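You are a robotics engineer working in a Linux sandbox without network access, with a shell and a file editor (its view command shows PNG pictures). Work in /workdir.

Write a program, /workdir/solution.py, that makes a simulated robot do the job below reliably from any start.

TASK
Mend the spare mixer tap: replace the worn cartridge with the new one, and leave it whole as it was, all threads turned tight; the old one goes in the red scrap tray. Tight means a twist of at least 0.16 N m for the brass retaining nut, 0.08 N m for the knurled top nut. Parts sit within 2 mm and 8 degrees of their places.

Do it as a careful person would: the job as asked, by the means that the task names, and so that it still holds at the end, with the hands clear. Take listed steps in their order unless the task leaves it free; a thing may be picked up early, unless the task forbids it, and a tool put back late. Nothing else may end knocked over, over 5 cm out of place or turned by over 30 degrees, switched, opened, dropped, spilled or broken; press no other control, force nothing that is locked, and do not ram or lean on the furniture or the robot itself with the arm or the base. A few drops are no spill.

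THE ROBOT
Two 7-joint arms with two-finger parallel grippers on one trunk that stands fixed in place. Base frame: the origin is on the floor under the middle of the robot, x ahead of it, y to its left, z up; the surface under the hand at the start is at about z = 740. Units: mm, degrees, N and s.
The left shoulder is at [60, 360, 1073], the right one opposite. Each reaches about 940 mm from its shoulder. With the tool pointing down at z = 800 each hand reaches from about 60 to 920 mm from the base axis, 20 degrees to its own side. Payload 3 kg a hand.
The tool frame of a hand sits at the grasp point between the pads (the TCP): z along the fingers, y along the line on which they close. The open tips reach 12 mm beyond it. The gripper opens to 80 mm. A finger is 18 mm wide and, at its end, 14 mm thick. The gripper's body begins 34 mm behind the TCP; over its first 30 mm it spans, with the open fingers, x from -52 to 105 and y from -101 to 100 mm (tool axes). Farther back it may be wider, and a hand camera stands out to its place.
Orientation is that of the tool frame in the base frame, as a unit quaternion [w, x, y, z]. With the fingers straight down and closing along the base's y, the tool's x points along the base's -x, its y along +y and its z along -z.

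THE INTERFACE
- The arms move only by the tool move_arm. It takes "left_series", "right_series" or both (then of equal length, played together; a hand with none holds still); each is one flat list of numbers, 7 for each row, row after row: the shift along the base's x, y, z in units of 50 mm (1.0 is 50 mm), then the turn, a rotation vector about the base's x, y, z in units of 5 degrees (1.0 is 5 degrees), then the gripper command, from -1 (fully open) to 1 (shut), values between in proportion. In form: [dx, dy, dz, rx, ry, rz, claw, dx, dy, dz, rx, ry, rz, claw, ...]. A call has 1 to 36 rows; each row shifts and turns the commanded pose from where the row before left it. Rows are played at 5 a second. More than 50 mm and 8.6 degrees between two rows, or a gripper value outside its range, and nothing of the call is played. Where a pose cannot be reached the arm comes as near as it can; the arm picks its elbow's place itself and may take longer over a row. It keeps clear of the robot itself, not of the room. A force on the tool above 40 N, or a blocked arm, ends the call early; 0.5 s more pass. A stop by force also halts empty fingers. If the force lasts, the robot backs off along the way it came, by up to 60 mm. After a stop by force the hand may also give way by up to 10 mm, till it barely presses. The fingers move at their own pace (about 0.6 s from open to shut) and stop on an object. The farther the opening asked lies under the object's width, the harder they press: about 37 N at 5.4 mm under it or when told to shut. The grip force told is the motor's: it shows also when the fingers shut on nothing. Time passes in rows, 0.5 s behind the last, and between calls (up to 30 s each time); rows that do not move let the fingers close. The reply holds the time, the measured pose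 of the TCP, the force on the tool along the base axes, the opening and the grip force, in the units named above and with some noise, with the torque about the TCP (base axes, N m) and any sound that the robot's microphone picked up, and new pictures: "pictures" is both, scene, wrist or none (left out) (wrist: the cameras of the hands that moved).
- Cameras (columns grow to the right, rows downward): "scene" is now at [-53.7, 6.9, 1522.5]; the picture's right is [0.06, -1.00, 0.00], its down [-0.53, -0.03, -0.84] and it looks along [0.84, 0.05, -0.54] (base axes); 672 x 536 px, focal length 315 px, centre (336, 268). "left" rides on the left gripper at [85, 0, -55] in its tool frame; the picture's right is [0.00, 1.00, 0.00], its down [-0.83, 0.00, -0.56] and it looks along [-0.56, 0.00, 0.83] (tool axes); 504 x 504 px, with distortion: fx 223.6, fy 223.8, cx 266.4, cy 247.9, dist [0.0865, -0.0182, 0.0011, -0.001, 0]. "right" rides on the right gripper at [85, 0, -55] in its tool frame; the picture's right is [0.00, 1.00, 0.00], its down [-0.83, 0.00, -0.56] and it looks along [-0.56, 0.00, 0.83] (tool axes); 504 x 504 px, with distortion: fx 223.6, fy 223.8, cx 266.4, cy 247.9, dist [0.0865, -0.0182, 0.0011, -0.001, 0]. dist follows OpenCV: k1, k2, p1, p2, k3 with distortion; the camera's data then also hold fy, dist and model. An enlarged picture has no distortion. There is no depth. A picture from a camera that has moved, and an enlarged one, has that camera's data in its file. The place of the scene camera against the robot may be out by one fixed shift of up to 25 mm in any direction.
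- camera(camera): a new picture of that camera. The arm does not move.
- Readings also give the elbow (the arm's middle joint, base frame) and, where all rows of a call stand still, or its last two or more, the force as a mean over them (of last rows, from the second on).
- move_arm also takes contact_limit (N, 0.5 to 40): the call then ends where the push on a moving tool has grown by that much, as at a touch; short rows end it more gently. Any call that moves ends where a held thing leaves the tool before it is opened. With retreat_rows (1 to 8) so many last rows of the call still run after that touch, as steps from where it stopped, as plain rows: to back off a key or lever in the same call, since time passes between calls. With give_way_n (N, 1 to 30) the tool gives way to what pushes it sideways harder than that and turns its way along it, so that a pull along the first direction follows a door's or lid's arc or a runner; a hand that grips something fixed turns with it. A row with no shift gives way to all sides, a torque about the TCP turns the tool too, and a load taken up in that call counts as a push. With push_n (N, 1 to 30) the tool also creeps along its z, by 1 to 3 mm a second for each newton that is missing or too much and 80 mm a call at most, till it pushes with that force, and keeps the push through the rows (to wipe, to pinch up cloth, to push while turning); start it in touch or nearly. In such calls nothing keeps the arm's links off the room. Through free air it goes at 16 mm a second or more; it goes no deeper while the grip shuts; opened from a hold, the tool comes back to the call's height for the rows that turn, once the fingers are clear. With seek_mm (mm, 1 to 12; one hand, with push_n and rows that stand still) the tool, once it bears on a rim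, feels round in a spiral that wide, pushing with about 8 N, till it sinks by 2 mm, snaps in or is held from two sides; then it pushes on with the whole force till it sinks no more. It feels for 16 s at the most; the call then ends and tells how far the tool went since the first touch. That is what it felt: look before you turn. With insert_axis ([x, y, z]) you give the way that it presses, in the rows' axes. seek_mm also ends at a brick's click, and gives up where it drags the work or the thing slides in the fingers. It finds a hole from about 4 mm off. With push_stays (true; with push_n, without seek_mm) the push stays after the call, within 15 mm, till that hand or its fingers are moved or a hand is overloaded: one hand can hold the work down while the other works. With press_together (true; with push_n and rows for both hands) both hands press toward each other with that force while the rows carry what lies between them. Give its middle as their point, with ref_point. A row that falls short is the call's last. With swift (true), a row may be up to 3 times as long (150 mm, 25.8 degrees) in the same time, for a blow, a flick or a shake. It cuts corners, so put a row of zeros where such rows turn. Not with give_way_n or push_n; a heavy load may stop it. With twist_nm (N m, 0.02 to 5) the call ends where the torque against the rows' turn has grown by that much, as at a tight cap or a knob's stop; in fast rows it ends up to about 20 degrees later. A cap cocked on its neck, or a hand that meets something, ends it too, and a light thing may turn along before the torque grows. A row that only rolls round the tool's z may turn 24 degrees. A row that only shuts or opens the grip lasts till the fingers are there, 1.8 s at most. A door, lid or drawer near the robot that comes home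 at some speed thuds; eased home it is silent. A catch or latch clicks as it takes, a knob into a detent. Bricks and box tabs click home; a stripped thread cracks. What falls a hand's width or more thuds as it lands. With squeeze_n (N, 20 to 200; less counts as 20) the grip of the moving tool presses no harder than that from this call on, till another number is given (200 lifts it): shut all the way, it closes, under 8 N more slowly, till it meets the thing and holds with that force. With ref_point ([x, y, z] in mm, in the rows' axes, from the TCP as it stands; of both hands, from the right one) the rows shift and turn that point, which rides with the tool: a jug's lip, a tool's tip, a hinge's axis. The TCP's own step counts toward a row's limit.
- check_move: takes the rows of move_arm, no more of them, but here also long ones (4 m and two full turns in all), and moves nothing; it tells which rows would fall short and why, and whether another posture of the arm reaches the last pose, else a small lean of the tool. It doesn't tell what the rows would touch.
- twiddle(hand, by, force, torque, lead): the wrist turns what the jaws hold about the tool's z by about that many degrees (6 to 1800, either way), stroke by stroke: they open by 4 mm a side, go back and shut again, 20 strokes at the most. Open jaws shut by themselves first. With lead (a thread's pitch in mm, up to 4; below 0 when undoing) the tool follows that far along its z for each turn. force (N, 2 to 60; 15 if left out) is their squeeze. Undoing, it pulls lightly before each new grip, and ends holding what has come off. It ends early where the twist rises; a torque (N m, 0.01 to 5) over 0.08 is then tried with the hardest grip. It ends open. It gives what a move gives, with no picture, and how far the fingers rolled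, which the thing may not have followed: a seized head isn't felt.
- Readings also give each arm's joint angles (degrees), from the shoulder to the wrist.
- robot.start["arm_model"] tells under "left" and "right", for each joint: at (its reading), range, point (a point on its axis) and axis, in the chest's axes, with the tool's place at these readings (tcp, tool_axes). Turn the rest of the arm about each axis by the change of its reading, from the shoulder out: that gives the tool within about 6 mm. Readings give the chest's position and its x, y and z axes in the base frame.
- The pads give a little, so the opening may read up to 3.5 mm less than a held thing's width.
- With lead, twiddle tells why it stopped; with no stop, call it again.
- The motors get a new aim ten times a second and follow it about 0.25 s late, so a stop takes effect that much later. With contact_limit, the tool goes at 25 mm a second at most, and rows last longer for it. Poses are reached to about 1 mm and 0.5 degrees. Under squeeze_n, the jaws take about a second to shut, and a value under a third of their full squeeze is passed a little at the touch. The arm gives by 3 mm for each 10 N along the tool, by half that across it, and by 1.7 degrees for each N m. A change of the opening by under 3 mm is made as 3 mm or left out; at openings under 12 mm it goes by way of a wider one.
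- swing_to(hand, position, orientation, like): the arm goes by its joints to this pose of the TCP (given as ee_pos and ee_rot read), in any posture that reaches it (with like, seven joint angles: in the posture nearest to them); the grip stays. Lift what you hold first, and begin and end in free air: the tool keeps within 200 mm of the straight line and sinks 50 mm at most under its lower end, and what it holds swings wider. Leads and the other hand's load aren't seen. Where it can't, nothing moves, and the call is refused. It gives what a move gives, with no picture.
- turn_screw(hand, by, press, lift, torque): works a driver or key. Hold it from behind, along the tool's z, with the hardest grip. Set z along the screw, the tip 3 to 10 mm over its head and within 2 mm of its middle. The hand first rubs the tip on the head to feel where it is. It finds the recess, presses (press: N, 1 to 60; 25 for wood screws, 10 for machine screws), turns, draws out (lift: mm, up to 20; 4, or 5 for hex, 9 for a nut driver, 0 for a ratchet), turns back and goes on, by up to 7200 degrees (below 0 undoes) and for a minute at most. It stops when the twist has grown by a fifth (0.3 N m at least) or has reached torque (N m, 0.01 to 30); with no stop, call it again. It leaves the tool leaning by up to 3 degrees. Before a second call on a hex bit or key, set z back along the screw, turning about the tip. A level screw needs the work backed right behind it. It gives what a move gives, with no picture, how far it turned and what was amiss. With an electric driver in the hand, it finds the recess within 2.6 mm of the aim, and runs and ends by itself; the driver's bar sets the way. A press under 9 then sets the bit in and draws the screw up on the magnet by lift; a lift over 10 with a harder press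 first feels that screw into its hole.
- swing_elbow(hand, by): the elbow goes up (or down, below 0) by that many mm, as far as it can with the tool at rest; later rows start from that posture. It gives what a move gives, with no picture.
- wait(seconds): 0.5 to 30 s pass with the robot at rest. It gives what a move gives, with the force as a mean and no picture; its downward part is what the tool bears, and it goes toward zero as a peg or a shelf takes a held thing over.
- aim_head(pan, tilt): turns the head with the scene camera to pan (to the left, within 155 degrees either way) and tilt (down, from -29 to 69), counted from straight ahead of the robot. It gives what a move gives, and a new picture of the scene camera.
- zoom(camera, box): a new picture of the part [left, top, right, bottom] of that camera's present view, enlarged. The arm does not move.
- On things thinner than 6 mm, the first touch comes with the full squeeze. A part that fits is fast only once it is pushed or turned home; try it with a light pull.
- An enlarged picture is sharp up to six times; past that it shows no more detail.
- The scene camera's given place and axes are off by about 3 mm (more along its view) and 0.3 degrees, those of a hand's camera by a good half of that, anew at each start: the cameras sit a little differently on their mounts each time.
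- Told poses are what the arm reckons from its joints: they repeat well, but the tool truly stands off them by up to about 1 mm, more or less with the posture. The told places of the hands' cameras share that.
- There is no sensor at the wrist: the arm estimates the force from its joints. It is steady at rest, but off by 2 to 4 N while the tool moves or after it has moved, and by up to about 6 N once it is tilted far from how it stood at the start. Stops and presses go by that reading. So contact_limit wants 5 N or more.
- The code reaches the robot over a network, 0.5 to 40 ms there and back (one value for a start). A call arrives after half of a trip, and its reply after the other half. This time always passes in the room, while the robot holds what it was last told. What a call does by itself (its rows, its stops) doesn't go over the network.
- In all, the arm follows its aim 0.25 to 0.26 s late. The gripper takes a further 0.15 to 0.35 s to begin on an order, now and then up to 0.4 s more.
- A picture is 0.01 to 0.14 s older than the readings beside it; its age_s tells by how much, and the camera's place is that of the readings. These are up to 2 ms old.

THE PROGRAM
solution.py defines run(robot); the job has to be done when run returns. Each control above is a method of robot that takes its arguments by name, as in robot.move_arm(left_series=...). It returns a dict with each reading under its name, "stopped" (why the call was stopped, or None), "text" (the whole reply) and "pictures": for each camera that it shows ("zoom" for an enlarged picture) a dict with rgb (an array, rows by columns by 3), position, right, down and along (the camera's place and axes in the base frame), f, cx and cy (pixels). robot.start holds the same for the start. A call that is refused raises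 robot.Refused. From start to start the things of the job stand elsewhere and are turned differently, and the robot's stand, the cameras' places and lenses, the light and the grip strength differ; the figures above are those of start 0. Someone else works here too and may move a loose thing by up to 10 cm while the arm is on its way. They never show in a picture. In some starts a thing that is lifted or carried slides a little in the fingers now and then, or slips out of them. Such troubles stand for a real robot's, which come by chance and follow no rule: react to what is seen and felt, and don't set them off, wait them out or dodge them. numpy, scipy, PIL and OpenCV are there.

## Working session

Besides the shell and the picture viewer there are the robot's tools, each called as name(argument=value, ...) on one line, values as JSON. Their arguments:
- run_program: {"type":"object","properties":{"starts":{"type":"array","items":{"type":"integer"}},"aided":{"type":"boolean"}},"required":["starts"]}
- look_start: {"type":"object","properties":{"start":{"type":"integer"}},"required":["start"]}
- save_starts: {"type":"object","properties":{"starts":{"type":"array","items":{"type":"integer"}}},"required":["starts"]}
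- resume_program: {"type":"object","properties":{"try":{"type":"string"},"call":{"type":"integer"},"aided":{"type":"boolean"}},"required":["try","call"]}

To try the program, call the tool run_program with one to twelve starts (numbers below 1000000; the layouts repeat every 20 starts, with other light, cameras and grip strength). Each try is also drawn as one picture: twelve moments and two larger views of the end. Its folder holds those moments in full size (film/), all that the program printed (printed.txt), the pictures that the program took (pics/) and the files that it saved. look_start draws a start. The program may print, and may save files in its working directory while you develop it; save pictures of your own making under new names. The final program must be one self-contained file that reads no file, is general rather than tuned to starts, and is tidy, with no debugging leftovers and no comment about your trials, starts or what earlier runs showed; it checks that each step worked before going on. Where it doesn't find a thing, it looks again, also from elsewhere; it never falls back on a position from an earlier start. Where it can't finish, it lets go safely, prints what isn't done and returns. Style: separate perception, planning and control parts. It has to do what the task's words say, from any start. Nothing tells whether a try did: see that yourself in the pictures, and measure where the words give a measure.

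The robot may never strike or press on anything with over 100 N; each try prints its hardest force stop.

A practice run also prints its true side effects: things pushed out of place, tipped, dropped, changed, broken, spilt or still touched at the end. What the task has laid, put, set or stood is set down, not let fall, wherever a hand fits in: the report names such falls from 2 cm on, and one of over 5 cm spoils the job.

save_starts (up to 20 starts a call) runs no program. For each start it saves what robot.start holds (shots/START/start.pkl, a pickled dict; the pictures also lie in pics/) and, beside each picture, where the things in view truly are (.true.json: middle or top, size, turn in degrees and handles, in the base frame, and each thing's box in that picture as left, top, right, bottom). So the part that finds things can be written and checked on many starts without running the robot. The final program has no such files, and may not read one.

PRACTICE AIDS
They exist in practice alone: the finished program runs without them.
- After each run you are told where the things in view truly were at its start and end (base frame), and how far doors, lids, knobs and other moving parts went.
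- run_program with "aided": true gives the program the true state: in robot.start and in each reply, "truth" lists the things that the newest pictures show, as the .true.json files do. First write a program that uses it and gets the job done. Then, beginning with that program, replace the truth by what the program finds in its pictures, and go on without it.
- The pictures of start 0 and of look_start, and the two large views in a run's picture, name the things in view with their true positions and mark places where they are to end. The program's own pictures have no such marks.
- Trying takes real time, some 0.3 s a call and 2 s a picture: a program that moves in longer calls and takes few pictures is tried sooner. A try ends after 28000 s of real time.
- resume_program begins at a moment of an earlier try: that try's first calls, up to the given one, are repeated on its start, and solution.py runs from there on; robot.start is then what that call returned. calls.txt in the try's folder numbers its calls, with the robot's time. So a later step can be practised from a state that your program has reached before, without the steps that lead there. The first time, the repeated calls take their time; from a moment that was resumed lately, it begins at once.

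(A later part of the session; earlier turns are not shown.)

```bash
cd /workdir && cat src/40_view.py src/50_fit.py src/55_eye.py
```

```text
# ======================================================================== perception: pictures

def sample(image, uv):
    """Bilinear values of an image at an array of (column, row) places; zero outside it."""
    flat = uv.reshape(-1, 2).astype(np.float32)
    count = len(flat)
    grid = np.vstack([flat, np.zeros((-count % 1024, 2), np.float32)]).reshape(-1, 1024, 2)
    values = cv2.remap(image, grid, None, cv2.INTER_LINEAR)
    return values.reshape(-1, *image.shape[2:])[:count].reshape(uv.shape[:-1] + image.shape[2:])


class View:
    """An enlarged picture with its camera's pose and what of the robot stands before it."""

    def __init__(self, picture, camera, blocker):
        self.f, self.centre = picture["f"], np.array([picture["cx"], picture["cy"]]) - 0.5
        self.rgb, self.camera, self.blocker = np.asarray(picture["rgb"], np.uint8), camera, blocker
        self.middle = np.array(self.rgb.shape[1::-1]) / 2
        self._tensor, self._fields = None, {}

    def project(self, points):
        local = (points - self.camera.p) @ self.camera.R
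        return self.f * local[..., :2] / np.maximum(local[..., 2:], 1e-3) + self.centre

    def on_level(self, uv, z):
        """Where the sight line through a pixel meets the level z."""
        ray = self.camera.R @ np.r_[(np.asarray(uv) - self.centre) / self.f, 1]
        return self.camera.p + ray * (z - self.camera.p[2]) / ray[2]

    def shows(self, points):
        uv = self.project(points)
        return ((uv > 3) & (uv < 2 * self.middle - 4)).all(-1)

    def pixels_per_mm(self, point):
        return self.f / max((point - self.camera.p) @ self.camera.R[:, 2], 20.0)

    def normals(self, points, tangents):
        along = unit(self.project(points + 0.2 * tangents) - self.project(points))
        return np.c_[-along[:, 1], along[:, 0]]

    @property
    def tensor(self):
        """Colour contrast per pixel: its strength, and the cosine and sine of twice its direction."""
        if self._tensor is None:
            image = cv2.GaussianBlur(np.log(self.rgb.astype(np.float32) + 40), (0, 0), 1.1)
            gx, gy = (cv2.Scharr(image, cv2.CV_32F, *order) / 32 for order in ((1, 0), (0, 1)))
            cos, sin = (gx * gx - gy * gy).mean(2), (2 * gx * gy).mean(2)
            power = np.hypot(cos, sin) + 1e-12
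            self._tensor = np.dstack([np.sqrt(power), cos / power, sin / power]).astype(np.float32)
            self._tensor[..., 0] /= max(0.012, 5 * float(np.percentile(self._tensor[..., 0], 40)))
        return self._tensor

    def erase(self, shape, pose):
        """Disregard the edges that a known thing accounts for."""
        points, tangents = self.outline(shape, pose)
        for ends in zip(*(self.project(pose(points + side * tangents)).round().astype(int).tolist() for side in (1.5, -1.5))):
            cv2.line(self.tensor, *ends, (0, 0, 0), 6)

    def field(self, blur):
        """Thinned edges, smeared over `blur` pixels, as vectors of twice their direction."""
        if blur not in self._fields:
            strength = np.ascontiguousarray(self.tensor[..., 0])
            angle = np.arctan2(self.tensor[..., 2], self.tensor[..., 1]) / 2
            step = np.dstack([np.cos(angle), np.sin(angle)])
            uv = np.dstack(np.meshgrid(np.arange(strength.shape[1]), np.arange(strength.shape[0])))
            ridge = (strength >= sample(strength, uv + step)) & (strength > sample(strength, uv - step))
            edges = self.tensor[..., 1:] * (ridge * edge_weight(strength))[..., None]
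            smear = cv2.GaussianBlur(edges, (0, 0), blur) * blur * 2.5
            self._fields[blur] = (smear / np.maximum(1, np.linalg.norm(smear, axis=2))[..., None]).astype(np.float32)
        return self._fields[blur]

    def outline(self, shape, pose, stride=1):
        """The edges of a shape at this pose that the picture should show."""
        points, tangents = shape.seen_from(pose.inverse()(self.camera.p), stride)
        shown = self.shows(pose(points)) & ~self.blocker.hides(pose(points), self.camera.p)
        return points[shown], tangents[shown]

    def nearest_edges(self, uv, normals, window):
        """Distance along each normal to the nearest like-directed edge, and how clear that is."""
        offsets = np.arange(-window - 1, window + 1.01, 1.0)
        found = sample(self.tensor, uv[:, None] + normals[:, None] * offsets[:, None])
        before, here, after = found[:, :-2, 0], found[:, 1:-1, 0], found[:, 2:, 0]
        aligned = (found[:, 1:-1, 1:] * doubled(normals)[:, None]).sum(-1) > 0.75
        weight = ((here >= before) & (here > after) & aligned) * edge_weight(here)
        place = offsets[1:-1] + np.clip(0.5 * (after - before) / np.maximum(2 * here - before - after, 1e-6), -1, 1)
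        best = (weight * np.exp(-(place / window) ** 2)).argmax(1)
        rows = np.arange(len(uv))
        return place[rows, best], weight[rows, best]


def edge_weight(strength):
    return np.clip((strength - 0.35) / 0.65, 0, 1)


def doubled(normals):
    return np.c_[normals[:, 0] ** 2 - normals[:, 1] ** 2, 2 * normals[:, 0] * normals[:, 1]]


# ======================================================================== perception: fitting

SHIFT_X, SHIFT_Y, SHIFT_Z, TURN_X, TURN_Y, TURN_Z = np.eye(6)
SHIFTS, ANYHOW = [SHIFT_X, SHIFT_Y, SHIFT_Z], np.eye(6)
CLEAR, SURE, LIKELY, FAINT = 0.72, 0.62, 0.45, 0.33


@dataclass
class Fit:
    """A pose, how many edge points the pictures should show there, and the share of them that they do show."""
    pose: Pose
    score: float
    count: int = 0

    @property
    def evidence(self):
        return (self.score - 0.25) * self.count


def best(*fits):
    return max(fits, key=lambda fit: fit.evidence)


def edge_offsets(view, pose, outline, window):
    """For each edge point: its offset from the picture's edge, that edge's clarity, and how the pose moves it."""
    points = pose(outline[0])
    uv, normals = view.project(points), view.normals(points, outline[1] @ pose.R.T)
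    offsets, weights = view.nearest_edges(uv, normals, window)
    slope = np.stack([((view.project(points + 0.1 * axis) - uv) * normals).sum(1) / 0.1 for axis in (X, Y, Z)], 1)
    return offsets, weights, np.c_[slope, np.radians(np.cross(points - pose.p, slope))]


def refine(views, shape, pose, freedoms, slack=1.5):
    """Pull the shape's edges onto those of the pictures, starting up to `slack` mm off."""
    freedoms = np.array(freedoms, float).reshape(-1, 6)
    for stage, share in enumerate((1.0, 1.0, 0.7, 0.5, 0.35, 0.25, 0.0, 0.0)):
        if stage % 4 == 0:
            outlines = [(view, view.outline(shape, pose)) for view in views]
            outlines = [(view, outline) for view, outline in outlines if len(outline[0]) > 12]
        if not outlines:
            return Fit(pose, 0.0)
        normal, right, agreement = 0.5 * np.eye(len(freedoms)), np.zeros(len(freedoms)), []
        for view, outline in outlines:
            scale = view.pixels_per_mm(pose(outline[0].mean(0)))
            window = round(max(3, max(share * slack, 0.4) * scale))
            offsets, weights, slope = edge_offsets(view, pose, outline, window)
            agreement.append(weights * (np.abs(offsets) < max(1.2, 0.3 * scale)))
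            weights = weights / (1 + (2.5 * offsets / window) ** 2)
            slope = slope @ freedoms.T
            normal += slope.T @ (slope * weights[:, None])
            right += slope.T @ (offsets * weights)
        pose = moved(pose, np.linalg.solve(normal, right) @ freedoms)
    agreement = np.concatenate(agreement)
    return Fit(pose, float(agreement.mean()), len(agreement))


def steps(span, step):
    count = int(np.ceil(span / step))
    return np.linspace(-span, span, 2 * count + 1)


def rough_scores(view, shape, pose, shifts, step):
    """How well the outline, shifted by each of `shifts`, lies on the picture's smeared edges."""
    points, tangents = view.outline(shape, pose, int(np.clip(len(shape.points) // 160, 2, 6)))
    if len(points) < 12:
        return np.zeros(len(shifts))
    points, tangents = pose(points), tangents @ pose.R.T
    edges = view.field(max(1.0, round(0.6 * step * view.pixels_per_mm(points.mean(0)))))
    local = view.camera.inverse()(points).astype(np.float32) + (shifts @ view.camera.R).astype(np.float32)[:, None]
    found = sample(edges, local[..., :2] * (np.float32(view.f) / local[..., 2:]) + view.centre.astype(np.float32))
    return found.reshape(len(shifts), -1) @ doubled(view.normals(points, tangents)).ravel() / (len(points) + 30)


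def search(views, shape, guesses, spans, freedoms, step=1.5, keep=3):
    """The best fit within `spans` (three vectors, or fewer) of any of the guessed poses."""
    grids = [np.outer(steps(norm(span), step), unit(span)) for span in spans]
    shifts = np.array([sum(shift) for shift in itertools.product(*grids)])
    found = []
    for guess in guesses:
        scores = sum(rough_scores(view, shape, guess, shifts, step) for view in views)
        for _ in range(keep):
            top = scores.argmax()
            found.append(Fit(guess.shifted(shifts[top]), scores[top]))
            scores[np.linalg.norm(shifts - shifts[top], axis=1) < 1.8 * step] = -1
    found.sort(key=lambda fit: -fit.score)
    return best(*(refine(views, shape, fit.pose, freedoms, step) for fit in found[:keep]))


# ======================================================================== perception: recognition

class Eye:
    """A hand camera. It sits a little off its told place, which the finger pads reveal."""

    def __init__(self, robot, arm):
        self.robot, self.arm, self.lens = robot, arm, robot.start["pictures"][arm.side]
        told = Pose(self.lens["position"], np.array([self.lens[axis] for axis in ("right", "down", "along")]).T)
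        self.mount = arm.pose.inverse() @ told

    def calibrate(self):
        self.arm.settle()
        tool, opening = self.arm.pose, self.arm.width
        views = [self.look(tool(side * (opening / 2 + 4) * Y), 22, Shape()) for side in (1, -1)]
        fit = search(views, pads_shape(opening), [tool], [7 * X, 7 * Y, 7 * Z], SHIFTS, step=0.8)
        if fit.score > 0.6:
            self.mount = fit.pose.inverse() @ views[0].camera
        return fit.score > 0.6

    def pixel(self, point):
        x, y, depth = (self.arm.pose @ self.mount).inverse()(point)
        ray = np.array([x, y]) / max(depth, 20.0)
        square, (k1, k2) = min(ray @ ray, 2.0), self.lens.get("dist", (0, 0))[:2]
        return self.lens["f"] * ray * (1 + k1 * square + k2 * square ** 2) + (self.lens["cx"], self.lens["cy"]), depth

    def look(self, point, radius, blocker=None):
        """A picture of what lies within `radius` of a point, taken with the arm at rest."""
        self.arm.settle()
        size = np.array(self.lens["rgb"].shape[1::-1])
        centre, depth = self.pixel(point)
        half = int(np.clip(radius * self.lens["f"] / max(depth, 20.0), size.min() / 12, size.min() / 2 - 8))
        centre = np.clip(np.round(centre), half, size - half)
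        box = [int(edge) for edge in (*(centre - half), *(centre + half))]
        picture = self.robot.zoom(camera=self.arm.side, box=box)["pictures"]["zoom"]
        return View(picture, self.arm.pose @ self.mount, blocker or self.hand_shape(self.arm.load))

    def hand_shape(self, load=None):
        shape = Shape().join(gripper_shape(self.arm.width), self.arm.pose)
        return shape.join(load.shape, self.arm.pose @ self.arm.load_pose) if load else shape

    def finger_corners(self):
        return [self.arm.pose(list(itertools.product(*box))) for box in finger_boxes(self.arm.width)]

    def held_pose(self):
        """The pose of the held part in the tool's frame, or None if the picture does not show it."""
        self.arm.settle()
        part, tool = self.arm.load, self.arm.pose
        expected, (across, closing, along) = tool @ self.arm.load_pose, tool.R.T
        view = self.look(expected(part.middle), part.radius + 12, self.hand_shape())
        freedoms = SHIFTS + [np.r_[0, 0, 0, axis] for axis in (closing, expected.R[:, 2])[:2 if part.period else 1]]
        fit = turned_to_handle(view, part, search([view], part.shape, [expected], [2 * across, 2 * along], freedoms, step=1.0))
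        if fit.score < CLEAR:
            view, pivot, slide = self.look(tool(10 * Z), 0.6 * part.length + 15, self.hand_shape()), tool(6 * Z), part.height / 8
            guesses = [Pose(pivot + slide * along, turn(closing, swing)) @ expected.shifted(-pivot) @ upright(0 * Z, spin)
                       for swing in range(-180, 180, 6) for spin in steps(40 * (part is LEVER), 8)]
            found = search([view], part.shape, guesses, [10 * across, (9 + slide) * along], ANYHOW, keep=8)
            fit = found if found.score > fit.score + 0.08 else fit
        return tool.inverse() @ fit.pose if fit.score > LIKELY else None


def sweep(view, shape, poses, radius, step, freedoms=(SHIFT_X, SHIFT_Y, TURN_Z), keep=5):
    """The best fit within `radius` of any of the poses on their level; the area is searched in tiles."""
    tile = radius / np.ceil(radius / (25 * step))
    places = np.arange(tile - radius, radius, 2 * tile)
    guesses = [pose.shifted([x, y, 0]) for pose in poses for x in places for y in places]
    return search([view], shape, guesses, [tile * X, tile * Y], freedoms, step, keep)


def spun(pose, span, step):
    return [Pose(pose.p, turn(Z, a) @ pose.R) for a in steps(span, step)]


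def is_red(r, g, b):
    return (r > 2.2 * g + 5) & (r > 1.7 * b + 5)


def is_blue(r, g, b):
    return (b > 1.8 * r + 5) & (b > 1.45 * g + 5)


def patches(view, colour, z, smallest, largest):
    """The middles of the coloured patches whose area in square mm would be in range on the level z."""
    mask = colour(*cv2.blur(view.rgb, (3, 3)).astype(float).transpose(2, 0, 1)).astype(np.uint8)
    _, _, stats, centres = cv2.connectedComponentsWithStats(cv2.morphologyEx(mask, cv2.MORPH_CLOSE, np.ones((5, 5))))
    places = [(view.on_level(centre, z), area) for centre, area in zip(centres[1:], stats[1:, cv2.CC_STAT_AREA])]
    return [p for p, area in places if smallest < area / view.pixels_per_mm(p) ** 2 < largest]


def clutter(view, spot, reference):
    """Zero where the picture shows a disc of bare table like that at `reference`, up to 1 elsewhere."""
    disc = np.array([(x, y, 0) for x in steps(48, 2) for y in steps(48, 2) if np.hypot(x, y) <= 48])
    image = np.log(cv2.blur(view.rgb, (5, 5)).astype(np.float32) + 20)
    change = sample(image, view.project(spot + disc)) - np.median(sample(image, view.project(reference + disc)), 0)
    odd = (np.ptp(change, axis=1) > 0.22) | (np.abs(change.mean(1)) > 0.7)
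    return float(np.where(view.shows(spot + disc), odd, 0.3).mean())


def turned_to_marks(view, pose):
    """A cartridge's pose, spun so that its two dark marks lie where the picture shows them."""
    mark = np.array([(0, 17.5, z) for z in range(14, 36)] + [(0, r, 36) for r in np.linspace(13.7, 16.8, 8)])
    points = np.array([mark @ turn(Z, a).T for a in range(360)]).reshape(-1, 3)
    hidden = NEW.shape.hides(points, pose.inverse()(view.camera.p)) | view.blocker.hides(pose(points), view.camera.p)
    light = np.log(sample(view.rgb, view.project(pose(points))).sum(1) + 30.0)
    light = np.where(hidden, np.nan, light).reshape(360, -1)
    darkness = np.nansum(np.clip(np.minimum(np.roll(light, 5, 0), np.roll(light, -5, 0)) - light - 0.1, 0, 1), axis=1)
    darkness = sum(np.roll(darkness, shift) for shift in (-1, 0, 1, 179, 180, 181))
    return pose @ upright(0 * Z, wrap(darkness.argmax(), 180))


def turned_to_handle(view, part, fit):
    """A fit of the lever, spun round its hub to where the picture shows the handle."""
    if part is not LEVER:
        return fit
    found = search([view], part.shape, [fit.pose @ upright(0 * Z, spin) for spin in range(6, 357, 3)], [X], ANYHOW)
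    return best(fit, found) if angle_between(found.pose.R[:, 0], fit.pose.R[:, 0]) > 4 else fit


def fit_part(view, part, guess, span=2.5, rise=0.0):
    """A part that stands about as guessed, though it may be turned, lean a little, or sit up to `rise` higher."""
    spans, freedoms = [span * X, span * Y, span / 2 * Z], SHIFTS + [TURN_Z]
    fit = search([view], part.shape, [guess], spans, freedoms)
    if fit.score < SURE:
        guesses = spun(guess.shifted(rise / 2 * Z), 30 if part.period or guess.tilt > 20 else 0, 3)
        fit = best(fit, search([view], part.shape, guesses, spans[:2] + [(span + rise) / 2 * Z], freedoms))
    if part is NEW:
        fit = refine([view], part.shape, turned_to_marks(view, fit.pose), freedoms)
    leaning = refine([view], part.shape, fit.pose, ANYHOW, slack=2.5)
    return turned_to_handle(view, part, leaning if leaning.score > fit.score + 0.03 else fit)


def spot_tap(views, fitted, table):
    shape = tap_shape(fitted, True)
    fit = best(*(sweep(view, shape, spun(Pose(view.on_level(view.middle, table)), 30, 6), 350, 7, SHIFTS + [TURN_Z])
                 for view in views))
    return fit.pose if fit.score > FAINT else None


def spot_tray(eye, overview, table):
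    for place in patches(overview, is_red, table + TRAY_RIM / 2, 9000, 40000):
        fit = sweep(eye.look(place, 150), TRAY_SHAPE, spun(Pose(place).at_height(table), 90, 4), 40, 4)
        if fit.score > LIKELY:
            return fit.pose
    return None


def spot_spare(eye, overview, table):
    for place in patches(overview, is_blue, table + 30, 200, 3500):
        view = eye.look(place, 90)
        fit = sweep(view, NEW.shape, spun(Pose(place).at_height(table + HOLDER_FLOOR), 45, 15), 30, 2)
        if fit.score > LIKELY:
            return turned_to_marks(view, fit.pose)
    return None


def measure_stand(eye, fitted, guess):
    """The pose of the whole tap, which may have been pushed aside; None if it is not seen."""
    view, shape = eye.look(guess(50 * Z), 115), tap_shape(fitted, True)
    fit = search([view], shape, [guess], [4 * X, 4 * Y, 4 * Z], SHIFTS + [TURN_Z], step=2)
    if fit.score < SURE:
        fit = best(fit, search([view], shape, spun(guess, 4, 2), [15 * X, 15 * Y, 15 * Z], SHIFTS + [TURN_Z], step=3))
    if fit.score < LIKELY:
        fit = best(fit, sweep(eye.look(guess.p, 300), shape, spun(guess, 40, 4), 130, 5))
    return fit.pose if fit.score > FAINT else None


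def measure_neck(view, fitted, tap):
    """The tap's pose, refined by a close picture of its top if that is clear."""
    fit = search([view], tap_shape(fitted, False), [tap], [X, Y, Z], SHIFTS, step=1)
    return moved(tap, twist_between(tap, fit.pose) / 2) if fit.score > CLEAR and norm(fit.pose.p - tap.p) < 1.5 else tap


def measure_fitted(view, part, fitted, tap):
    """The pose of the topmost part on the tap, home or not; None if it is not there."""
    view.blocker.join(tap_shape({other: pose for other, pose in fitted.items() if other is not part}, False), tap)
    guess = tap @ fitted.get(part, Pose(part.seat * Z))
    sagging = [Pose(guess.p, tap.R @ turn(Y, -sag)) for sag in (2, 5)] if part is LEVER else []
    fit = best(*(fit_part(view, part, pose, rise=part.stroke + 8) for pose in (guess, *sagging)))
    return fit.pose if fit.score > (LIKELY if part in fitted else SURE) else None


def measure_loose(view, part, known):
    """A part on the table, measured anew; the flat ones look much the same upside down, so that is tried too."""
    fit = fit_part(view, part, known, span=9)
    if fit.score < CLEAR and part not in (WORN, NEW):
        flipped = fit_part(view, part, known @ Pose(part.height * Z, turn(X, 180)), span=9)
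        fit = flipped if flipped.score > fit.score + 0.08 else fit
    return squared(part, fit.pose) if fit.score > LIKELY else None


def squared(part, pose):
    """The pose made level, where the part stands nearly flat on its foot or its head."""
    axis = pose.R[:, 2] * np.sign(pose.R[2, 2])
    if angle_between(axis, Z) > 6 or (part is LEVER and pose.tilt > 3):
        return pose
    R = turn(unit(np.cross(axis, Z)), angle_between(axis, Z)) @ pose.R
    return Pose(pose(part.middle) - R @ part.middle, R)


def is_new_cartridge(views, pose):
    """The two cartridges differ only in that the new one has a blue body."""
    points = pose(Shape(4.0).rings(*[(17.5, z) for z in range(8, 34, 4)]).points)
    return np.mean([is_blue(*sample(view.rgb, view.project(points)).astype(float).T) for view in views]) > 0.15


def attitudes(part, tilts, step):
    """Orientations at these tilts, about `step` degrees apart, without those that look alike."""
    for tilt in tilts:
        headings = np.linspace(0, 360, max(1, round(360 * np.sin(np.radians(tilt)) / step)), endpoint=False)
        spins = np.arange(0, part.period or 1, 60 if part.period == 180 else step)
        yield from (turn(Z, heading) @ turn(Y, tilt) @ turn(Z, spin) for heading in headings for spin in spins)


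def fit_stray(views, part, place, levels):
    """A part that lies anyhow near a place: flat on one of the levels, or else leaning on something."""
    def centred(R):
        return Pose(place - R @ part.centroid, R)

    def resting(R, level):
        return centred(R).at_height(level - (part.shape.points @ R[2]).min())

    def attempt(guesses, depth, step):
        fit = search(views, part.shape, guesses, [30 * X, 30 * Y, depth * Z], ANYHOW, step, keep=6)
        spins = np.arange(0, 180, 15) if part.period == 180 else [0]
        return best(*(refine(views, part.shape, fit.pose @ upright(0 * Z, spin), ANYHOW, 2.5) for spin in spins))

    long = part.length > 60
    fit = best(*(attempt([resting(R, level) for R in attitudes(part, [tilt], 6 if long else 12) for level in levels], 2, 2)
                 for tilt in (0, 90, 180) if (part, tilt) != (LEVER, 90)))
    if fit.score < SURE:
        leans = list(attitudes(part, range(15, 180, 15), 15))
        fit = best(fit, attempt([centred(R).shifted(z * Z) for R in leans for z in (-18, 18)], 16, 4))
    if part in (WORN, NEW) and is_new_cartridge(views, fit.pose) != (part is NEW):
        return Fit(fit.pose, 0.0)
    whole = sum(len(part.shape.seen_from(fit.pose.inverse()(view.camera.p))[0]) for view in views)
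    return Fit(squared(part, fit.pose), fit.score * min(1.0, fit.count / (0.6 * whole)), fit.count)


def changes(before, now, tap, known):
    """Places on the table, each with its weight, at which a picture differs from an earlier one from the same pose.
    What lies within the outline of one of the known sets of points is left out."""
    def place_of(uv):
        high = now.on_level(uv, table + PLATE_TOP + 20)
        return high if (np.abs(tap.inverse()(high)[:2]) < PLATE).all() else now.on_level(uv, table + 15)

    table = tap.p[2]
    corners = np.float32(now.middle * [(0.5, 0.5), (1.5, 0.5), (1.5, 1.5), (0.5, 1.5)])
    warp = cv2.getPerspectiveTransform(np.float32([before.project(now.on_level(uv, table)) for uv in corners]), corners)
    old = cv2.warpPerspective(before.rgb, warp, now.rgb.shape[1::-1], borderMode=cv2.BORDER_REPLICATE)
    old, new = (cv2.GaussianBlur(np.log(rgb + np.float32(25)), (0, 0), 0.8) for rgb in (old, now.rgb))
    new -= cv2.medianBlur(np.clip(128.5 + 128 * (new - old), 0, 255).astype(np.uint8), 61) / np.float32(128) - 1
    near = np.ones((3, 3))
    change = np.clip(np.maximum(new - cv2.dilate(old, near), cv2.erode(old, near) - new).max(2) / 0.12 - 1, 0, 1)
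    change = cv2.morphologyEx(change, cv2.MORPH_OPEN, near)
    for points in known:
        outline = cv2.convexHull(np.clip(now.project(points), -1e4, 1e4).astype(np.int32))
        cv2.polylines(cv2.fillConvexPoly(change, outline, 0), [outline], True, 0, 11)
    scale = now.pixels_per_mm(now.on_level(now.middle, table))
    density = cv2.GaussianBlur(change, (0, 0), 18 * scale)
    peaks = np.argwhere((density > 0.02) & (density == cv2.dilate(density, np.ones((round(50 * scale),) * 2))))
    places = [(density[row, column], place_of((column, row))) for row, column in peaks]
    return [(weight, place) for weight, place in places if not now.blocker.hides(place[None], now.camera.p)[0]]
```

```bash
cd /workdir && cat src/60_plan.py src/70_arm.py
```

```text
# ======================================================================== planning: the room that things take

TABLE_GUESS = 740.0


def sheet(x, y, z, spacing=8.0):
    return np.array(list(itertools.product(steps(x, spacing), steps(y, spacing), [z])))


def tube(radius, low, high):
    return Shape(6.0).rings(*[(radius, z) for z in np.linspace(low, high, 16)]).points


def rim(x, y, z):
    return Shape(4.0).loop((x, y, z), (-x, y, z), (-x, -y, z), (x, -y, z)).points


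TAP_POINTS = np.vstack([sheet(*PLATE, PLATE_TOP), tube(24, PLATE_TOP, TAP_RIM), SPOUT(tube(12, 26, 108))])
LEAFLET_POINTS = (Pose(LEAFLET * X, turn(Y, -55)) @ Pose(160 * X))(sheet(160, 200, 0, 14))


@dataclass
class Bench:
    """What is known of the things on the table. A part that is carried is in none of the tables."""
    tap: Pose = None
    tray: Pose = None
    holder: Pose = None
    fitted: dict = field(default_factory=lambda: dict(ASSEMBLED))     # part -> pose in the tap's frame
    loose: dict = field(default_factory=dict)       # part -> pose in the base frame
    lost: dict = field(default_factory=dict)        # part -> where it was last
    strays: set = field(default_factory=set)        # loose parts that were lost and have just been found
    taken: list = field(default_factory=list)       # places where something unknown was in the way
    overviews: list = field(default_factory=list)

    @property
    def table(self):
        return self.tap.p[2] if self.tap else TABLE_GUESS

    def forget(self, part):
        for table in (self.fitted, self.loose, self.lost):
            table.pop(part, None)

    def lose(self, part, place):
        self.forget(part)
        self.lost[part] = place

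    def in_tray(self, part, margin=0.0):
        room = np.add((72, 56, 50), margin)
        return part in self.loose and (np.abs(self.tray.inverse()(self.loose[part](part.centroid))) < room).all()

    def is_in_the_way(self, part):
        return self.in_tray(part, 40) or level_distance(self.loose[part].p, self.tap.p) < 130

    def points(self, without=None):
        """Points on the outside of everything that stands on the table."""
        poses = {**{part: self.tap @ pose for part, pose in self.fitted.items()}, **self.loose}
        return np.vstack([self.tap(TAP_POINTS), self.tap(LEAFLET_POINTS), self.tray(TRAY_SHAPE.points),
                          self.holder.at_height(self.table)(rim(54, 69, 18)),
                          *(pose(part.shape.points[::3]) for part, pose in poses.items() if part is not without)])

    def heights(self, points, margin):
        """For each point, the top of the highest thing within `margin` of it as seen from above."""
        def cells(places):
            return tuple(np.clip(places[:, :2] / 4 + (0, 250), 0, 499).astype(int).T)
        things, relief = self.points(), np.full((500, 500), self.table)
        np.maximum.at(relief, cells(things), things[:, 2])
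        return cv2.dilate(relief, cv2.getStructuringElement(cv2.MORPH_ELLIPSE, (margin // 4 * 2 + 1,) * 2))[cells(points)]

    def expected_changes(self):
        """Sets of points on the parts where they stood at first, and where they have been put since."""
        first = [(part, self.tap @ pose) for part, pose in ASSEMBLED.items()] + [(NEW, self.holder)]
        return [pose(part.shape.points) for part, pose in (*first, *self.loose.items())]


def hand_boxes(opening):
    """The fingers, the gripper's body, its camera and the wrist, in the tool's frame."""
    return np.array([*finger_boxes(opening), ((-24, 24), (-101, 101), (-90, -34)), ((-52, 0), (-30, 30), (-90, -45)),
                     ((0, 109), (-22, 22), (-90, -60)), ((-55, 55), (-55, 55), (-280, -90))])


@functools.cache
def hand_points(opening):
    shape = Shape(8.0)
    for box in hand_boxes(opening):
        shape.box(*box)
    return shape.points


def hull(arm):
    points = hand_points(round(arm.width))
    return np.vstack([points, arm.load_pose(arm.load.shape.points[::5])]) if arm.load else points


def has_room(tool, opening, things, floor):
    """Whether the hand can come straight along its axis to this pose. The fingertips may go down to the floor."""
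    points, boxes = hand_points(opening), hand_boxes(opening)
    if (tool(points)[:, 2] < floor + np.where(points[:, 2] > 0, -1.5, 3)).any():
        return False
    low, high = boxes[..., 0] - (1.5, 2.5, np.inf), np.minimum(boxes[..., 1] + (1.5, 2.5, 2.5), (np.inf, np.inf, FINGER_TIPS - 1.5))
    local = tool.inverse()(things)[:, None]
    return not ((local > low) & (local < high)).all(-1).any()


# ======================================================================== planning: paths and viewpoints

WRIST, REACH = -210 * Z, 797.0      # the wrist in the tool's frame, and how far it gets from the shoulder
OVER_TAP = 204.0                    # height of the TCP over the tap's foot at which every held part clears the tap
HOVER = 28.0


def bearing(arm, point):
    return float(np.degrees(np.arctan2(*(point - arm.shoulder)[1::-1])))


def heading(tool):
    """The hand's yaw, counted within the range that the wrist has."""
    return wrap(tool.yaw + 50) - 50


def overreach(arm, pose):
    return max(0.0, norm(pose(WRIST) - arm.shoulder) - REACH)


def within_reach(arm, pose):
    """The pose, drawn toward the shoulder as far as need be."""
    while overreach(arm, pose):
        pose = pose.shifted(10 * unit((arm.shoulder - pose.p) * [1, 1, 0]))
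    return pose


def line(start, end, step, turn_step=8.0):
    twist = twist_between(start, end)
    count = int(np.ceil(max(norm(twist[:3]) / step, norm(twist[3:]) / turn_step) - 1e-3))
    return [moved(start, twist * (k + 1) / count) for k in range(count)]


def way_out(bench, arm, pose):
    """A leaning hand's pose, drawn back till nothing stands over it. A load is kept low meanwhile."""
    if pose.tilt > 170:
        return pose
    back = unit(-pose.R[:, 2] * (1, 1, 0.25 if arm.load else 1))
    points = pose(hull(arm)) + np.outer(np.arange(0, 130, 10), back)[:, None]
    covered = (points[..., 2] < bench.heights(np.vstack(points), 4).reshape(len(points), -1)).any(1)
    return pose.shifted(10 * np.argmin([*covered[:-1], False]) * back)


def plan_route(bench, arm, goal):
    """Corners of a path that goes out, up, over everything, and down. On a long way it allows for a part
    that stands where none is known, and a wide turn goes by way of straight ahead."""
    start, end = way_out(bench, arm, arm.aim), way_out(bench, arm, goal)
    corners = [start, end]
    if abs(heading(end) - heading(start)) > 150:
        corners.insert(1, fingers_down((start.p + end.p) / 2, (heading(start) + heading(end)) / 2))
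    way = [start] + [pose for a, b in zip(corners, corners[1:]) for pose in line(a, b, 15)]
    points = np.vstack([pose.at_height(0)(hull(arm)) for pose in way])
    floor = np.maximum(bench.heights(points, 16), bench.table + NEW.height * (level_distance(start.p, end.p) > 60))
    height = 10 + (floor - points[:, 2]).max()
    return [start, *(corner.at_height(max(height, corner.p[2])) for corner in corners), end, goal]


def rest_pose(arm):
    return fingers_down([420, arm.sign * 420, 1090])


def survey_poses(arm):
    return [fingers_down([x, arm.sign * y, z], pitch=pitch) for x, y, z, pitch in
            ((660, 250, 1120, 10), (600, 420, 1100, 15), (700, 180, 1150, 25), (560, 250, 1100, 0))]


def lookout_poses(bench, arm):
    """Poses from which an arm sees its side of the tap and of the table before it."""
    return [within_reach(arm, bench.tap @ fingers_down([x, arm.sign * y, 380], pitch=pitch))
            for x, y, pitch in ((-260, 170, -25), (-120, 200, -10))]


def close_viewpoints(bench, place):
    """Two poses from which a place is seen from either side, and from above if it is behind the tap."""
    x, y, _ = bench.tap.inverse()(place)
    return [bench.tap @ fingers_down([min(x + np.clip(x + 30, 0, 80), LEAFLET + 20), y + aside, OVER_TAP + 10])
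            for aside in (60, -60)]


def places_to_search(bench, sightings, last):
    """Where a lost part may lie: where the pictures have changed most, and then where they show little."""
    places = []
    while sightings and len(places) < 4:
        groups = [[s for s in sightings if level_distance(s[1], place) < 45] for _, place in sightings]
        weights, members = zip(*max(groups, key=lambda group: sum(weight ** 2 for weight, _ in group)))
        places.append(np.average(members, 0, np.square(weights)))
        sightings = [s for s in sightings if not any(s[1] is member for member in members)]
    hidden = [last, bench.holder.p, *(pose.p for pose in bench.loose.values()), *bench.tap(45 * np.array([X, -X, Y, -Y]))]
    hidden.sort(key=lambda place: level_distance(place, last))
    return places + [np.r_[place[:2], bench.table + 35] for place in hidden[:4]]


# ======================================================================== planning: grips and resting places

STEEPEST = 55.0      # the hand's greatest pitch when it puts something down


@dataclass
class Grip:
    """A tool pose for taking a part that stands at `target`, and the jaws' opening on the way there."""
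    part: Part
    target: Pose
    tool: Pose
    opening: float

    def standoff(self, gap):
        """The tool pose straight behind the grip from which the fingertips are `gap` short of the part."""
        points = self.tool.inverse()(self.target(self.part.shape.points))
        return self.tool @ Pose((points[np.abs(points[:, 0]) < 30, 2].min() - FINGER_TIPS - gap) * Z)


def grip_on(part, target, spin=0.0, lean=0.0, depth=None, slack=20.0):
    """A grip across the part's waist, which lies `depth` beyond the TCP. Without these figures: the working grip."""
    depth = part.grip - part.waist if depth is None else depth
    return Grip(part, target, target @ fingers_down(part.waist * Z, spin, lean) @ Pose(-depth * Z), part.width + slack)


def grip_angles(load_pose):
    """The spin and the lean of the grip in which a part is held."""
    return load_pose.inverse().yaw, float(np.degrees(np.arctan2(-load_pose.R[0, 2], -load_pose.R[2, 2])))


def rest_pitch(part, lean):
    """The hand's pitch at which a part held at this lean stands upright, or else lies on its side or its head."""
    if part in (WORN, NEW):
        return lean - 90 * np.sign(lean) * (abs(lean) > (45 if part is WORN else STEEPEST + 10))
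    return wrap(lean, 180) if abs(lean) > 100 else lean


def stagger(part):
    """The angle between the closing lines of two hands that hold a part from either end."""
    return min(90.0, 2 * np.degrees(np.arctan2(18, part.width)) + 24)


def fitting_yaw(part, spin):
    """The hand's yaw against the tap's at which a part held with this spin goes on."""
    return wrap(spin + 20, part.period) - 20 if part.period else 0.0


def has_working_grip(arm):
    part, (spin, lean) = arm.load, grip_angles(arm.load_pose)
    across, _, along = arm.load_pose(part.grip * Z)
    return (arm.load_seen and abs(arm.width - part.width) < 2.5 and abs(lean) < 7 and abs(across) < 4 and -2.5 < along < 4
            and fitting_yaw(part, spin) <= 70)


def can_hand_over(arm):
    spin, lean = grip_angles(arm.load_pose)
    return arm.load_seen and abs(lean) > 160 and (arm.load is not LEVER or abs(wrap(spin + stagger(LEVER) / 2, 180)) < 10)


def grip_cost(bench, part, spin, lean, pitch):
    """How ill a grip suits, where one is wanted that puts the part down at `pitch`; infinite if it cannot work."""
    target, inverted = bench.loose[part], abs(lean) > 100
    tool = target @ fingers_down(0 * Z, spin, lean)
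    if (tool.tilt < 105 or abs(tool.R[2, 1]) > 0.5 or (inverted and part in (WORN, NEW))
            or (part is LEVER and abs(wrap(spin, 180)) > 36)):
        return np.inf
    misfit = wrap(spin + inverted * (part is LEVER) * stagger(part) / 2, part.flats)
    awkward = min(30, abs(wrap(spin + 180 * inverted, part.period)) / 2) if part.period else 0
    return (abs(rest_pitch(part, lean) - pitch) + 80 * (part is not WORN and rest_pitch(part, lean) != lean)
            + 0.3 * max(0, wrap(lean, 180) - 35) + (180 - tool.tilt) ** 2 / 70 + 200 * abs(tool.R[2, 1])
            + 300 * abs(misfit) / part.flats + awkward + 0.1 * abs(heading(tool) - bench.tap.yaw))


def plan_grips(bench, arms, part, pitch=0.0):
    """Arms, preferred in the given order, with unlike grips on a loose part that there is room for; the best first."""
    target, offered = bench.loose[part], []
    things = np.vstack([bench.points(without=part), target(part.shape.points[::3])])
    floor = min(bench.table + TRAY_FLOOR * bench.in_tray(part), target(part.shape.points)[:, 2].min())
    ways = [(grip_cost(bench, part, *angles, pitch), *angles) for angles in itertools.product(range(-180, 180, 5), repeat=2)]
    options = sorted((cost + 40 * rank + 12 * shallow + 30 * tight, rank, spin, lean, depth, slack)
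                     for cost, spin, lean in ways if cost < np.inf for rank in range(len(arms))
                     for shallow, depth in enumerate((4, 7, 10) if lean else (None,)) for tight, slack in enumerate((20, 10)))
    for _, rank, *figures in options:
        arm, grip = arms[rank], grip_on(part, target, *figures)
        if (-180 < heading(grip.tool) - bearing(arm, target.p) < 95 and not overreach(arm, grip.tool)
                and all(other is not arm or norm(rotvec(tool.R @ grip.tool.R.T)) > 18 for other, tool in offered)
                and has_room(grip.tool, grip.opening, things, floor)):
            offered.append((arm, grip.tool))
            yield arm, grip


def plan_rest(bench, arm, place):
    """Tool poses that put the load down at a place, as squarely as the bulk of the hand allows; the best first."""
    part, held = arm.load, arm.load_pose
    wanted = np.clip(rest_pitch(part, grip_angles(held)[1]), -STEEPEST, STEEPEST)
    if abs(wanted) < 20:
        yaws = [bench.tap.yaw, bearing(arm, place)]
    else:
        inward = -90 * arm.sign * np.sign(wanted)
        yaws = [inward, inward / 2, bearing(arm, place), -inward]
    things = bench.points()
    for pitch, yaw in itertools.product(np.linspace(wanted, 0, 12), yaws):
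        tool = fingers_down(0 * Z, yaw, pitch)
        tool = tool.shifted(place - np.r_[tool(held(part.middle))[:2], tool(held(part.shape.points))[:, 2].min()])
        if not pitch or (has_room(tool.shifted(2 * Z), round(arm.width), things, place[2]) and not overreach(arm, tool)):
            yield tool


def plan_fitting(bench, arm):
    """The held part's pose on the tap, and the tool pose for that. At full stretch the hand does not lean back."""
    part, held, (spin, lean) = arm.load, arm.load_pose, grip_angles(arm.load_pose)
    seat = upright(part.seat * Z, fitting_yaw(part, spin) - spin)
    tool = bench.tap @ seat @ held.inverse()
    if overreach(arm, tool) and tool.R[0, 2] < 0:
        tool = fingers_down(bench.tap(seat.p) - fingers_down(0 * Z, tool.yaw)(held.p), tool.yaw)
    return seat, tool


def plan_handover(bench, giver):
    """Where two hands meet face to face, so that a part that is held by its foot is taken by its top."""
    meeting = Pose([440, 0, bench.table + 290], turn(X, 90 * giver.sign) @ turn(Y, 180))
    taking = grip_on(giver.load, giver.load_pose, grip_angles(giver.load_pose)[0] + stagger(giver.load)).tool
    offers = [meeting @ upright(0 * Z, half_turn) @ taking.inverse() for half_turn in (0, 180)]
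    return max(offers, key=lambda offer: offer.R[2, 0]), meeting


def free_spot(bench, arms, room):
    """A bare place in front of the tap that these arms reach, with `room` round it and nothing under the way there."""
    reference = bench.tap(-170 * X)
    overviews = [view for view in bench.overviews if view.shows(reference)]
    things = KDTree(np.vstack([bench.points(), *bench.taken, *bench.lost.values()])[:, :2])
    underway = KDTree([bench.tap(-100 * X)[:2], *(pose.p[:2] for pose in bench.loose.values())])

    def cost(spot):
        crowding = room - things.query(spot[:2])[0]
        passing = 50 - underway.query(np.linspace(bench.tap.p, spot, 30)[:, :2])[0].min()
        stretch = max(level_distance(arm.shoulder, spot) for arm in arms)
        return (level_distance(spot, bench.tap.p) + 0.3 * stretch + 10 * max(0, stretch - REACH + 60)
                + 20 * max(0, crowding) + 3 * max(0, passing)
                + 1500 * min([clutter(view, spot, reference) for view in overviews], default=0))
    return min((bench.tap([x, y, 0]) for x in range(-200, -320, -30) for y in steps(330, 15)), key=cost)


def plan_scrapping(bench, arms):
    """The arm, the place in the tray and the hand's pitch for the worn cartridge; a leaning hand reaches farther."""
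    for pitch, share, arm in itertools.product((0, 30), (0, 1), arms):
        place = bench.tray(share * np.sign(bench.tray.inverse()(arm.shoulder)) * [25, 12, 0] + TRAY_FLOOR * Z)
        if not overreach(arm, fingers_down(place + WORN.grip * Z + 10 * X, bearing(arm, place), pitch)):
            return arm, place, pitch
    raise Trouble("the scrap tray is out of reach")


def split_turn(total, longest):
    """Wrist strokes that add up to `total`, each a multiple of 60 degrees so that flats are met again."""
    sixths = int(np.ceil(total / 60))
    return [60 * len(share) for share in np.array_split(range(sixths), int(np.ceil(sixths / (longest // 60))))]


# ======================================================================== control

FULL_SQUEEZE = 200
GIVE = 0.7           # mm that the aim has to lead the tool for each newton
HEX_TORQUE, KNURL_TORQUE, LOOSENING_TORQUE = 0.5, 0.12, 0.9
USUAL_POSTURE = [0, -12, 0, 130, 0, 60, 0]
MOST_ROWS = 36


def helix(start, degrees, rise=0.0, step=23.0):
    """Rolls round the tool's axis, anticlockwise as seen from behind the hand if positive.
    The rise comes in steps that are large enough for the arm to follow."""
    shares, back = np.linspace(0, 1, int(np.ceil(abs(degrees) / step)) + 1)[1:], -start.R[:, 2]
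    return [moved(start, np.r_[back * 0.2 * round(5 * rise * share), back * degrees * share]) for share in shares]


class Arm:
    """One arm. Rows are steps of the commanded pose, so that is tracked beside the readings."""

    def __init__(self, robot, side):
        self.robot, self.side, self.reply = robot, side, robot.start
        model = robot.start["arm_model"][side]
        self.shoulder = robot.start["chest position"] + np.array(model["point"][0]) @ robot.start["chest axes"]
        self.sign, self.wrist_range = np.sign(self.shoulder[1]), model["range"][-1]
        self.aim, self.opening, self.at_rest = self.pose, FULL_OPENING, True
        self.free_place, self.free_wrist = self.aim.p, self.wrist
        self.load, self.load_pose, self.load_seen, self.fell_short = None, None, False, False

    def reading(self, name):
        return self.reply[f"{self.side}_{name}"]

    @property
    def pose(self):
        return Pose(self.reading("ee_pos"), Rotation.from_quat(np.roll(self.reading("ee_rot"), -1)).as_matrix())

    @property
    def width(self):
        return self.reading("width")

    @property
    def wrist(self):
        return self.reading("joint angles")[-1]

    @property
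    def roll_room(self):
        """How far the wrist can still roll anticlockwise and clockwise."""
        return self.wrist_range[1] - 12 - self.wrist, self.wrist - self.wrist_range[0] - 12

    @property
    def contorted(self):
        angles = self.reading("joint angles")
        return self.fell_short or abs(angles[0]) > 70 or abs(angles[2]) > 55

    def _series(self, plan):
        """The rows for a list of poses and jaw openings, with the aim and the opening at which they end."""
        rows, aim, opening = [], self.aim, self.opening
        for entry in plan:
            goal, opening = (entry, opening) if isinstance(entry, Pose) else (aim, entry)
            rows += [*twist_between(aim, goal) / (50, 50, 50, 5, 5, 5), 1 - 2 * opening / FULL_OPENING]
            aim = goal
        return {f"{self.side}_series": [float(x) for x in rows]}, aim, opening

    def reaches(self, corners):
        try:
            return "fall short" not in self.robot.check_move(**self._series(corners)[0])["text"]
        except self.robot.Refused:
            return False

    def play(self, plan, **options):
        """Run through poses and jaw openings; tells whether a limit among the options ended that early."""
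        for first in range(0, len(plan), MOST_ROWS):
            series, aim, opening = self._series(plan[first:first + MOST_ROWS])
            self.reply = self.robot.move_arm(**series, **options)
            stopped, short = self.reply["stopped"], "out of reach" in self.reply["text"]
            self.aim, self.opening, self.at_rest = self.pose if stopped or short else aim, opening, False
            self.check_hold()
            if stopped and ("asked" in stopped or ("contact_limit" in options and "force" in stopped)):
                return True
            if short:
                self.fell_short = True
                raise OutOfReach(f"the {self.side} arm fell short of its goal")
            if stopped:
                raise Trouble(f"the {self.side} arm was {stopped}")
        return False

    def check_hold(self):
        """Make sure that shut jaws still hold their load."""
        if self.load and not self.opening:
            if self.reading("grip_force") < 10:
                self.reply = self.robot.move_arm(**self._series([0.0])[0])
            if self.width < 3:
                part, self.load = self.load, None
                raise Lost(part, self.pose.p, "slipped out of the fingers")

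    def settle(self):
        """Let the arm come to rest in free air, and bring the tracked aim in line with the reading."""
        if not self.at_rest:
            self.reply, self.at_rest = self.robot.wait(seconds=0.5), True
            error = twist_between(self.aim, self.pose)
            self.aim = moved(self.aim, error * (1.0 if np.abs(error).max() > 1.2 else 0.4))
            self.check_hold()

    def swing(self, pose):
        """Go by the joints to a pose high in free air, ending in the usual posture."""
        orientation = np.roll(Rotation.from_matrix(pose.R).as_quat(), 1).tolist()
        with suppress(self.robot.Refused):
            self.reply = self.robot.swing_to(hand=self.side, position=pose.p.tolist(), orientation=orientation, like=USUAL_POSTURE)
        self.aim, self.at_rest, self.fell_short = self.pose, False, False
        self.free_place, self.free_wrist = self.aim.p, self.wrist

    def go(self, *corners, opening=None):
        """Move through free air."""
        plan, start = [] if opening in (None, self.opening) else [opening], self.aim
        for corner in corners:
            plan, start = plan + line(start, corner, 30 if self.load else 48), corner
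        try:
            self.play(plan)
        finally:
            self.free_place, self.free_wrist = self.aim.p, self.wrist

    def withdraw(self):
        """Let go, and draw the hand back to where it last stood in free air."""
        self.load = None
        clear = Pose(self.free_place, self.aim.R)
        self.play([min(FULL_OPENING, self.width + 16), *line(self.aim, clear, 25), *helix(clear, self.free_wrist - self.wrist)])

    def feel(self, goal, limit, step=4.0):
        """Go slowly to the goal; tells whether a push of `limit` stopped the hand on the way.
        The push counts from the start of a call, so the whole way has to fit into one."""
        step = max(step, norm(goal.p - self.aim.p) / MOST_ROWS)
        return self.play(line(self.aim, goal, step, turn_step=3.0), contact_limit=limit)

    def roll(self, degrees, rise=0.0, step=23.0, **options):
        return self.play(helix(self.aim, degrees, rise, step), **options)

    def grasp(self, grip):
        """Slide the open fingers over a part from straight behind the grip, and shut them."""
        part = grip.part
        self.go(grip.standoff(8), opening=grip.opening)
        self.settle()
        if self.feel(grip.tool, 10) and norm(self.pose.p - grip.tool.p) > 3:
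            raise Trouble(f"the fingers met something on the way to the {part.name}")
        self.play([0.0], squeeze_n=FULL_SQUEEZE)
        if not -2.5 < self.width - part.width < 11:
            raise Trouble(f"the fingers shut to {self.width:.1f} mm, which is not the {part.name}")
        self.load, self.load_pose, self.load_seen = part, self.pose.inverse() @ grip.target, True

    def regrip(self, degrees, place=None):
        """Open, roll the wrist, and shut again on the same nut; if a place is given, stand upright there."""
        start = self.aim if place is None else fingers_down(place, self.aim.yaw)
        self.play([self.load.width + 13, *line(self.aim, start, 10), *helix(start, degrees), 0.0], squeeze_n=FULL_SQUEEZE)
        if abs(self.width - self.load.width) > 2.5:
            raise Trouble(f"the fingers did not find the {self.load.name} again")

    def twiddle(self, degrees, torque):
        """Turn the nut on between light fingers; gives how far they rolled till the twist rose, or None."""
        self.reply = self.robot.twiddle(hand=self.side, by=degrees, torque=torque, lead=self.load.pitch)
        self.aim = self.pose
        return self.reply["fingers rolled"] if self.reply["stopped"] else None

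    def draw_out(self, height, limit):
        """Lift the load straight up, gently at first; tells whether it came."""
        first = self.aim.shifted(min(limit * GIVE + 6, height - self.aim.p[2]) * Z)
        return not self.play(line(self.aim, first, 1.5) + line(first, first.at_height(height), 5), contact_limit=limit)


def put_on(arm, goal):
    """Lower the held part along the tap's axis, and press it onto its seat or the start of its thread."""
    part = arm.load
    thread = part.pitch * part.turns
    arm.settle()
    if not arm.feel(goal.shifted((thread + part.stroke + 2) * Z), 12, 3):
        for _ in range(2):
            arm.feel(goal.shifted(-(part.push * GIVE + 3) * Z), part.push, 1.0)
            if arm.pose.p[2] < goal.p[2] + thread + part.proud + 1:
                return
    raise Trouble(f"the {part.name} does not go on")


def unscrew(arm, degrees, height):
    """Turn the gripped nut off its thread, which should take `degrees`, and lift it to the given height."""
    nut, angle = arm.load, 0.0
    lead, high = nut.pitch / 360, min(arm.roll_room[0], 90)
    for total in (degrees, 360, 360, 360):
        for stroke in split_turn(total, high - angle + arm.roll_room[1]):
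            if arm.roll(high - angle, (high - angle) * lead, twist_nm=LOOSENING_TORQUE):
                raise Trouble(f"the {nut.name} does not turn")
            arm.regrip(-stroke)
            angle = high - stroke
        arm.roll(min(45, high) - angle, (45 - angle) * lead + 0.5, twist_nm=LOOSENING_TORQUE)
        angle, rest = min(45, high), arm.aim
        if arm.draw_out(height, 10):
            return
        arm.feel(rest, 10)
    raise Trouble(f"the {nut.name} does not come off its thread")


def screw_on(arm, seated):
    """Run the nut, which rests on its thread, down and tighten it; `seated` is the TCP's place then."""
    nut = arm.load
    left, lead = 360.0 * nut.turns, nut.pitch / 360
    while left > 60:
        arm.regrip(arm.roll_room[0] // 60 * 60, seated + lead * left * Z)
        stroke = min(arm.roll_room[1], left - 50)
        if arm.roll(-stroke, -stroke * lead - 0.4, twist_nm=HEX_TORQUE):
            break
        left -= stroke
    if not (tighten_hexagon if nut.period else tighten_knurl)(arm, seated):
        raise Trouble(f"the {nut.name} does not get tight")


def tighten_hexagon(arm, seated):
    """Turn slowly till the twist has risen, and make sure that it does so again at once."""
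    for _ in range(5):
        if arm.roll_room[1] < 130:
            arm.regrip(arm.roll_room[0] // 60 * 60, seated)
        if arm.roll(40 - arm.roll_room[1], -0.4, 8, twist_nm=HEX_TORQUE) and arm.roll(-30, 0, 3, twist_nm=HEX_TORQUE):
            return True
    return False


def tighten_knurl(arm, seated):
    """Turn till the twist rises at once, then on with the hardest grip, which slips at twice the twist asked."""
    for _ in range(5):
        rolled = arm.twiddle(400, KNURL_TORQUE)
        arm.regrip(min(arm.roll_room[0], 120), seated)
        if rolled is not None and rolled < 30:
            arm.roll(-60, 0, 8)
            return True
    return False
```

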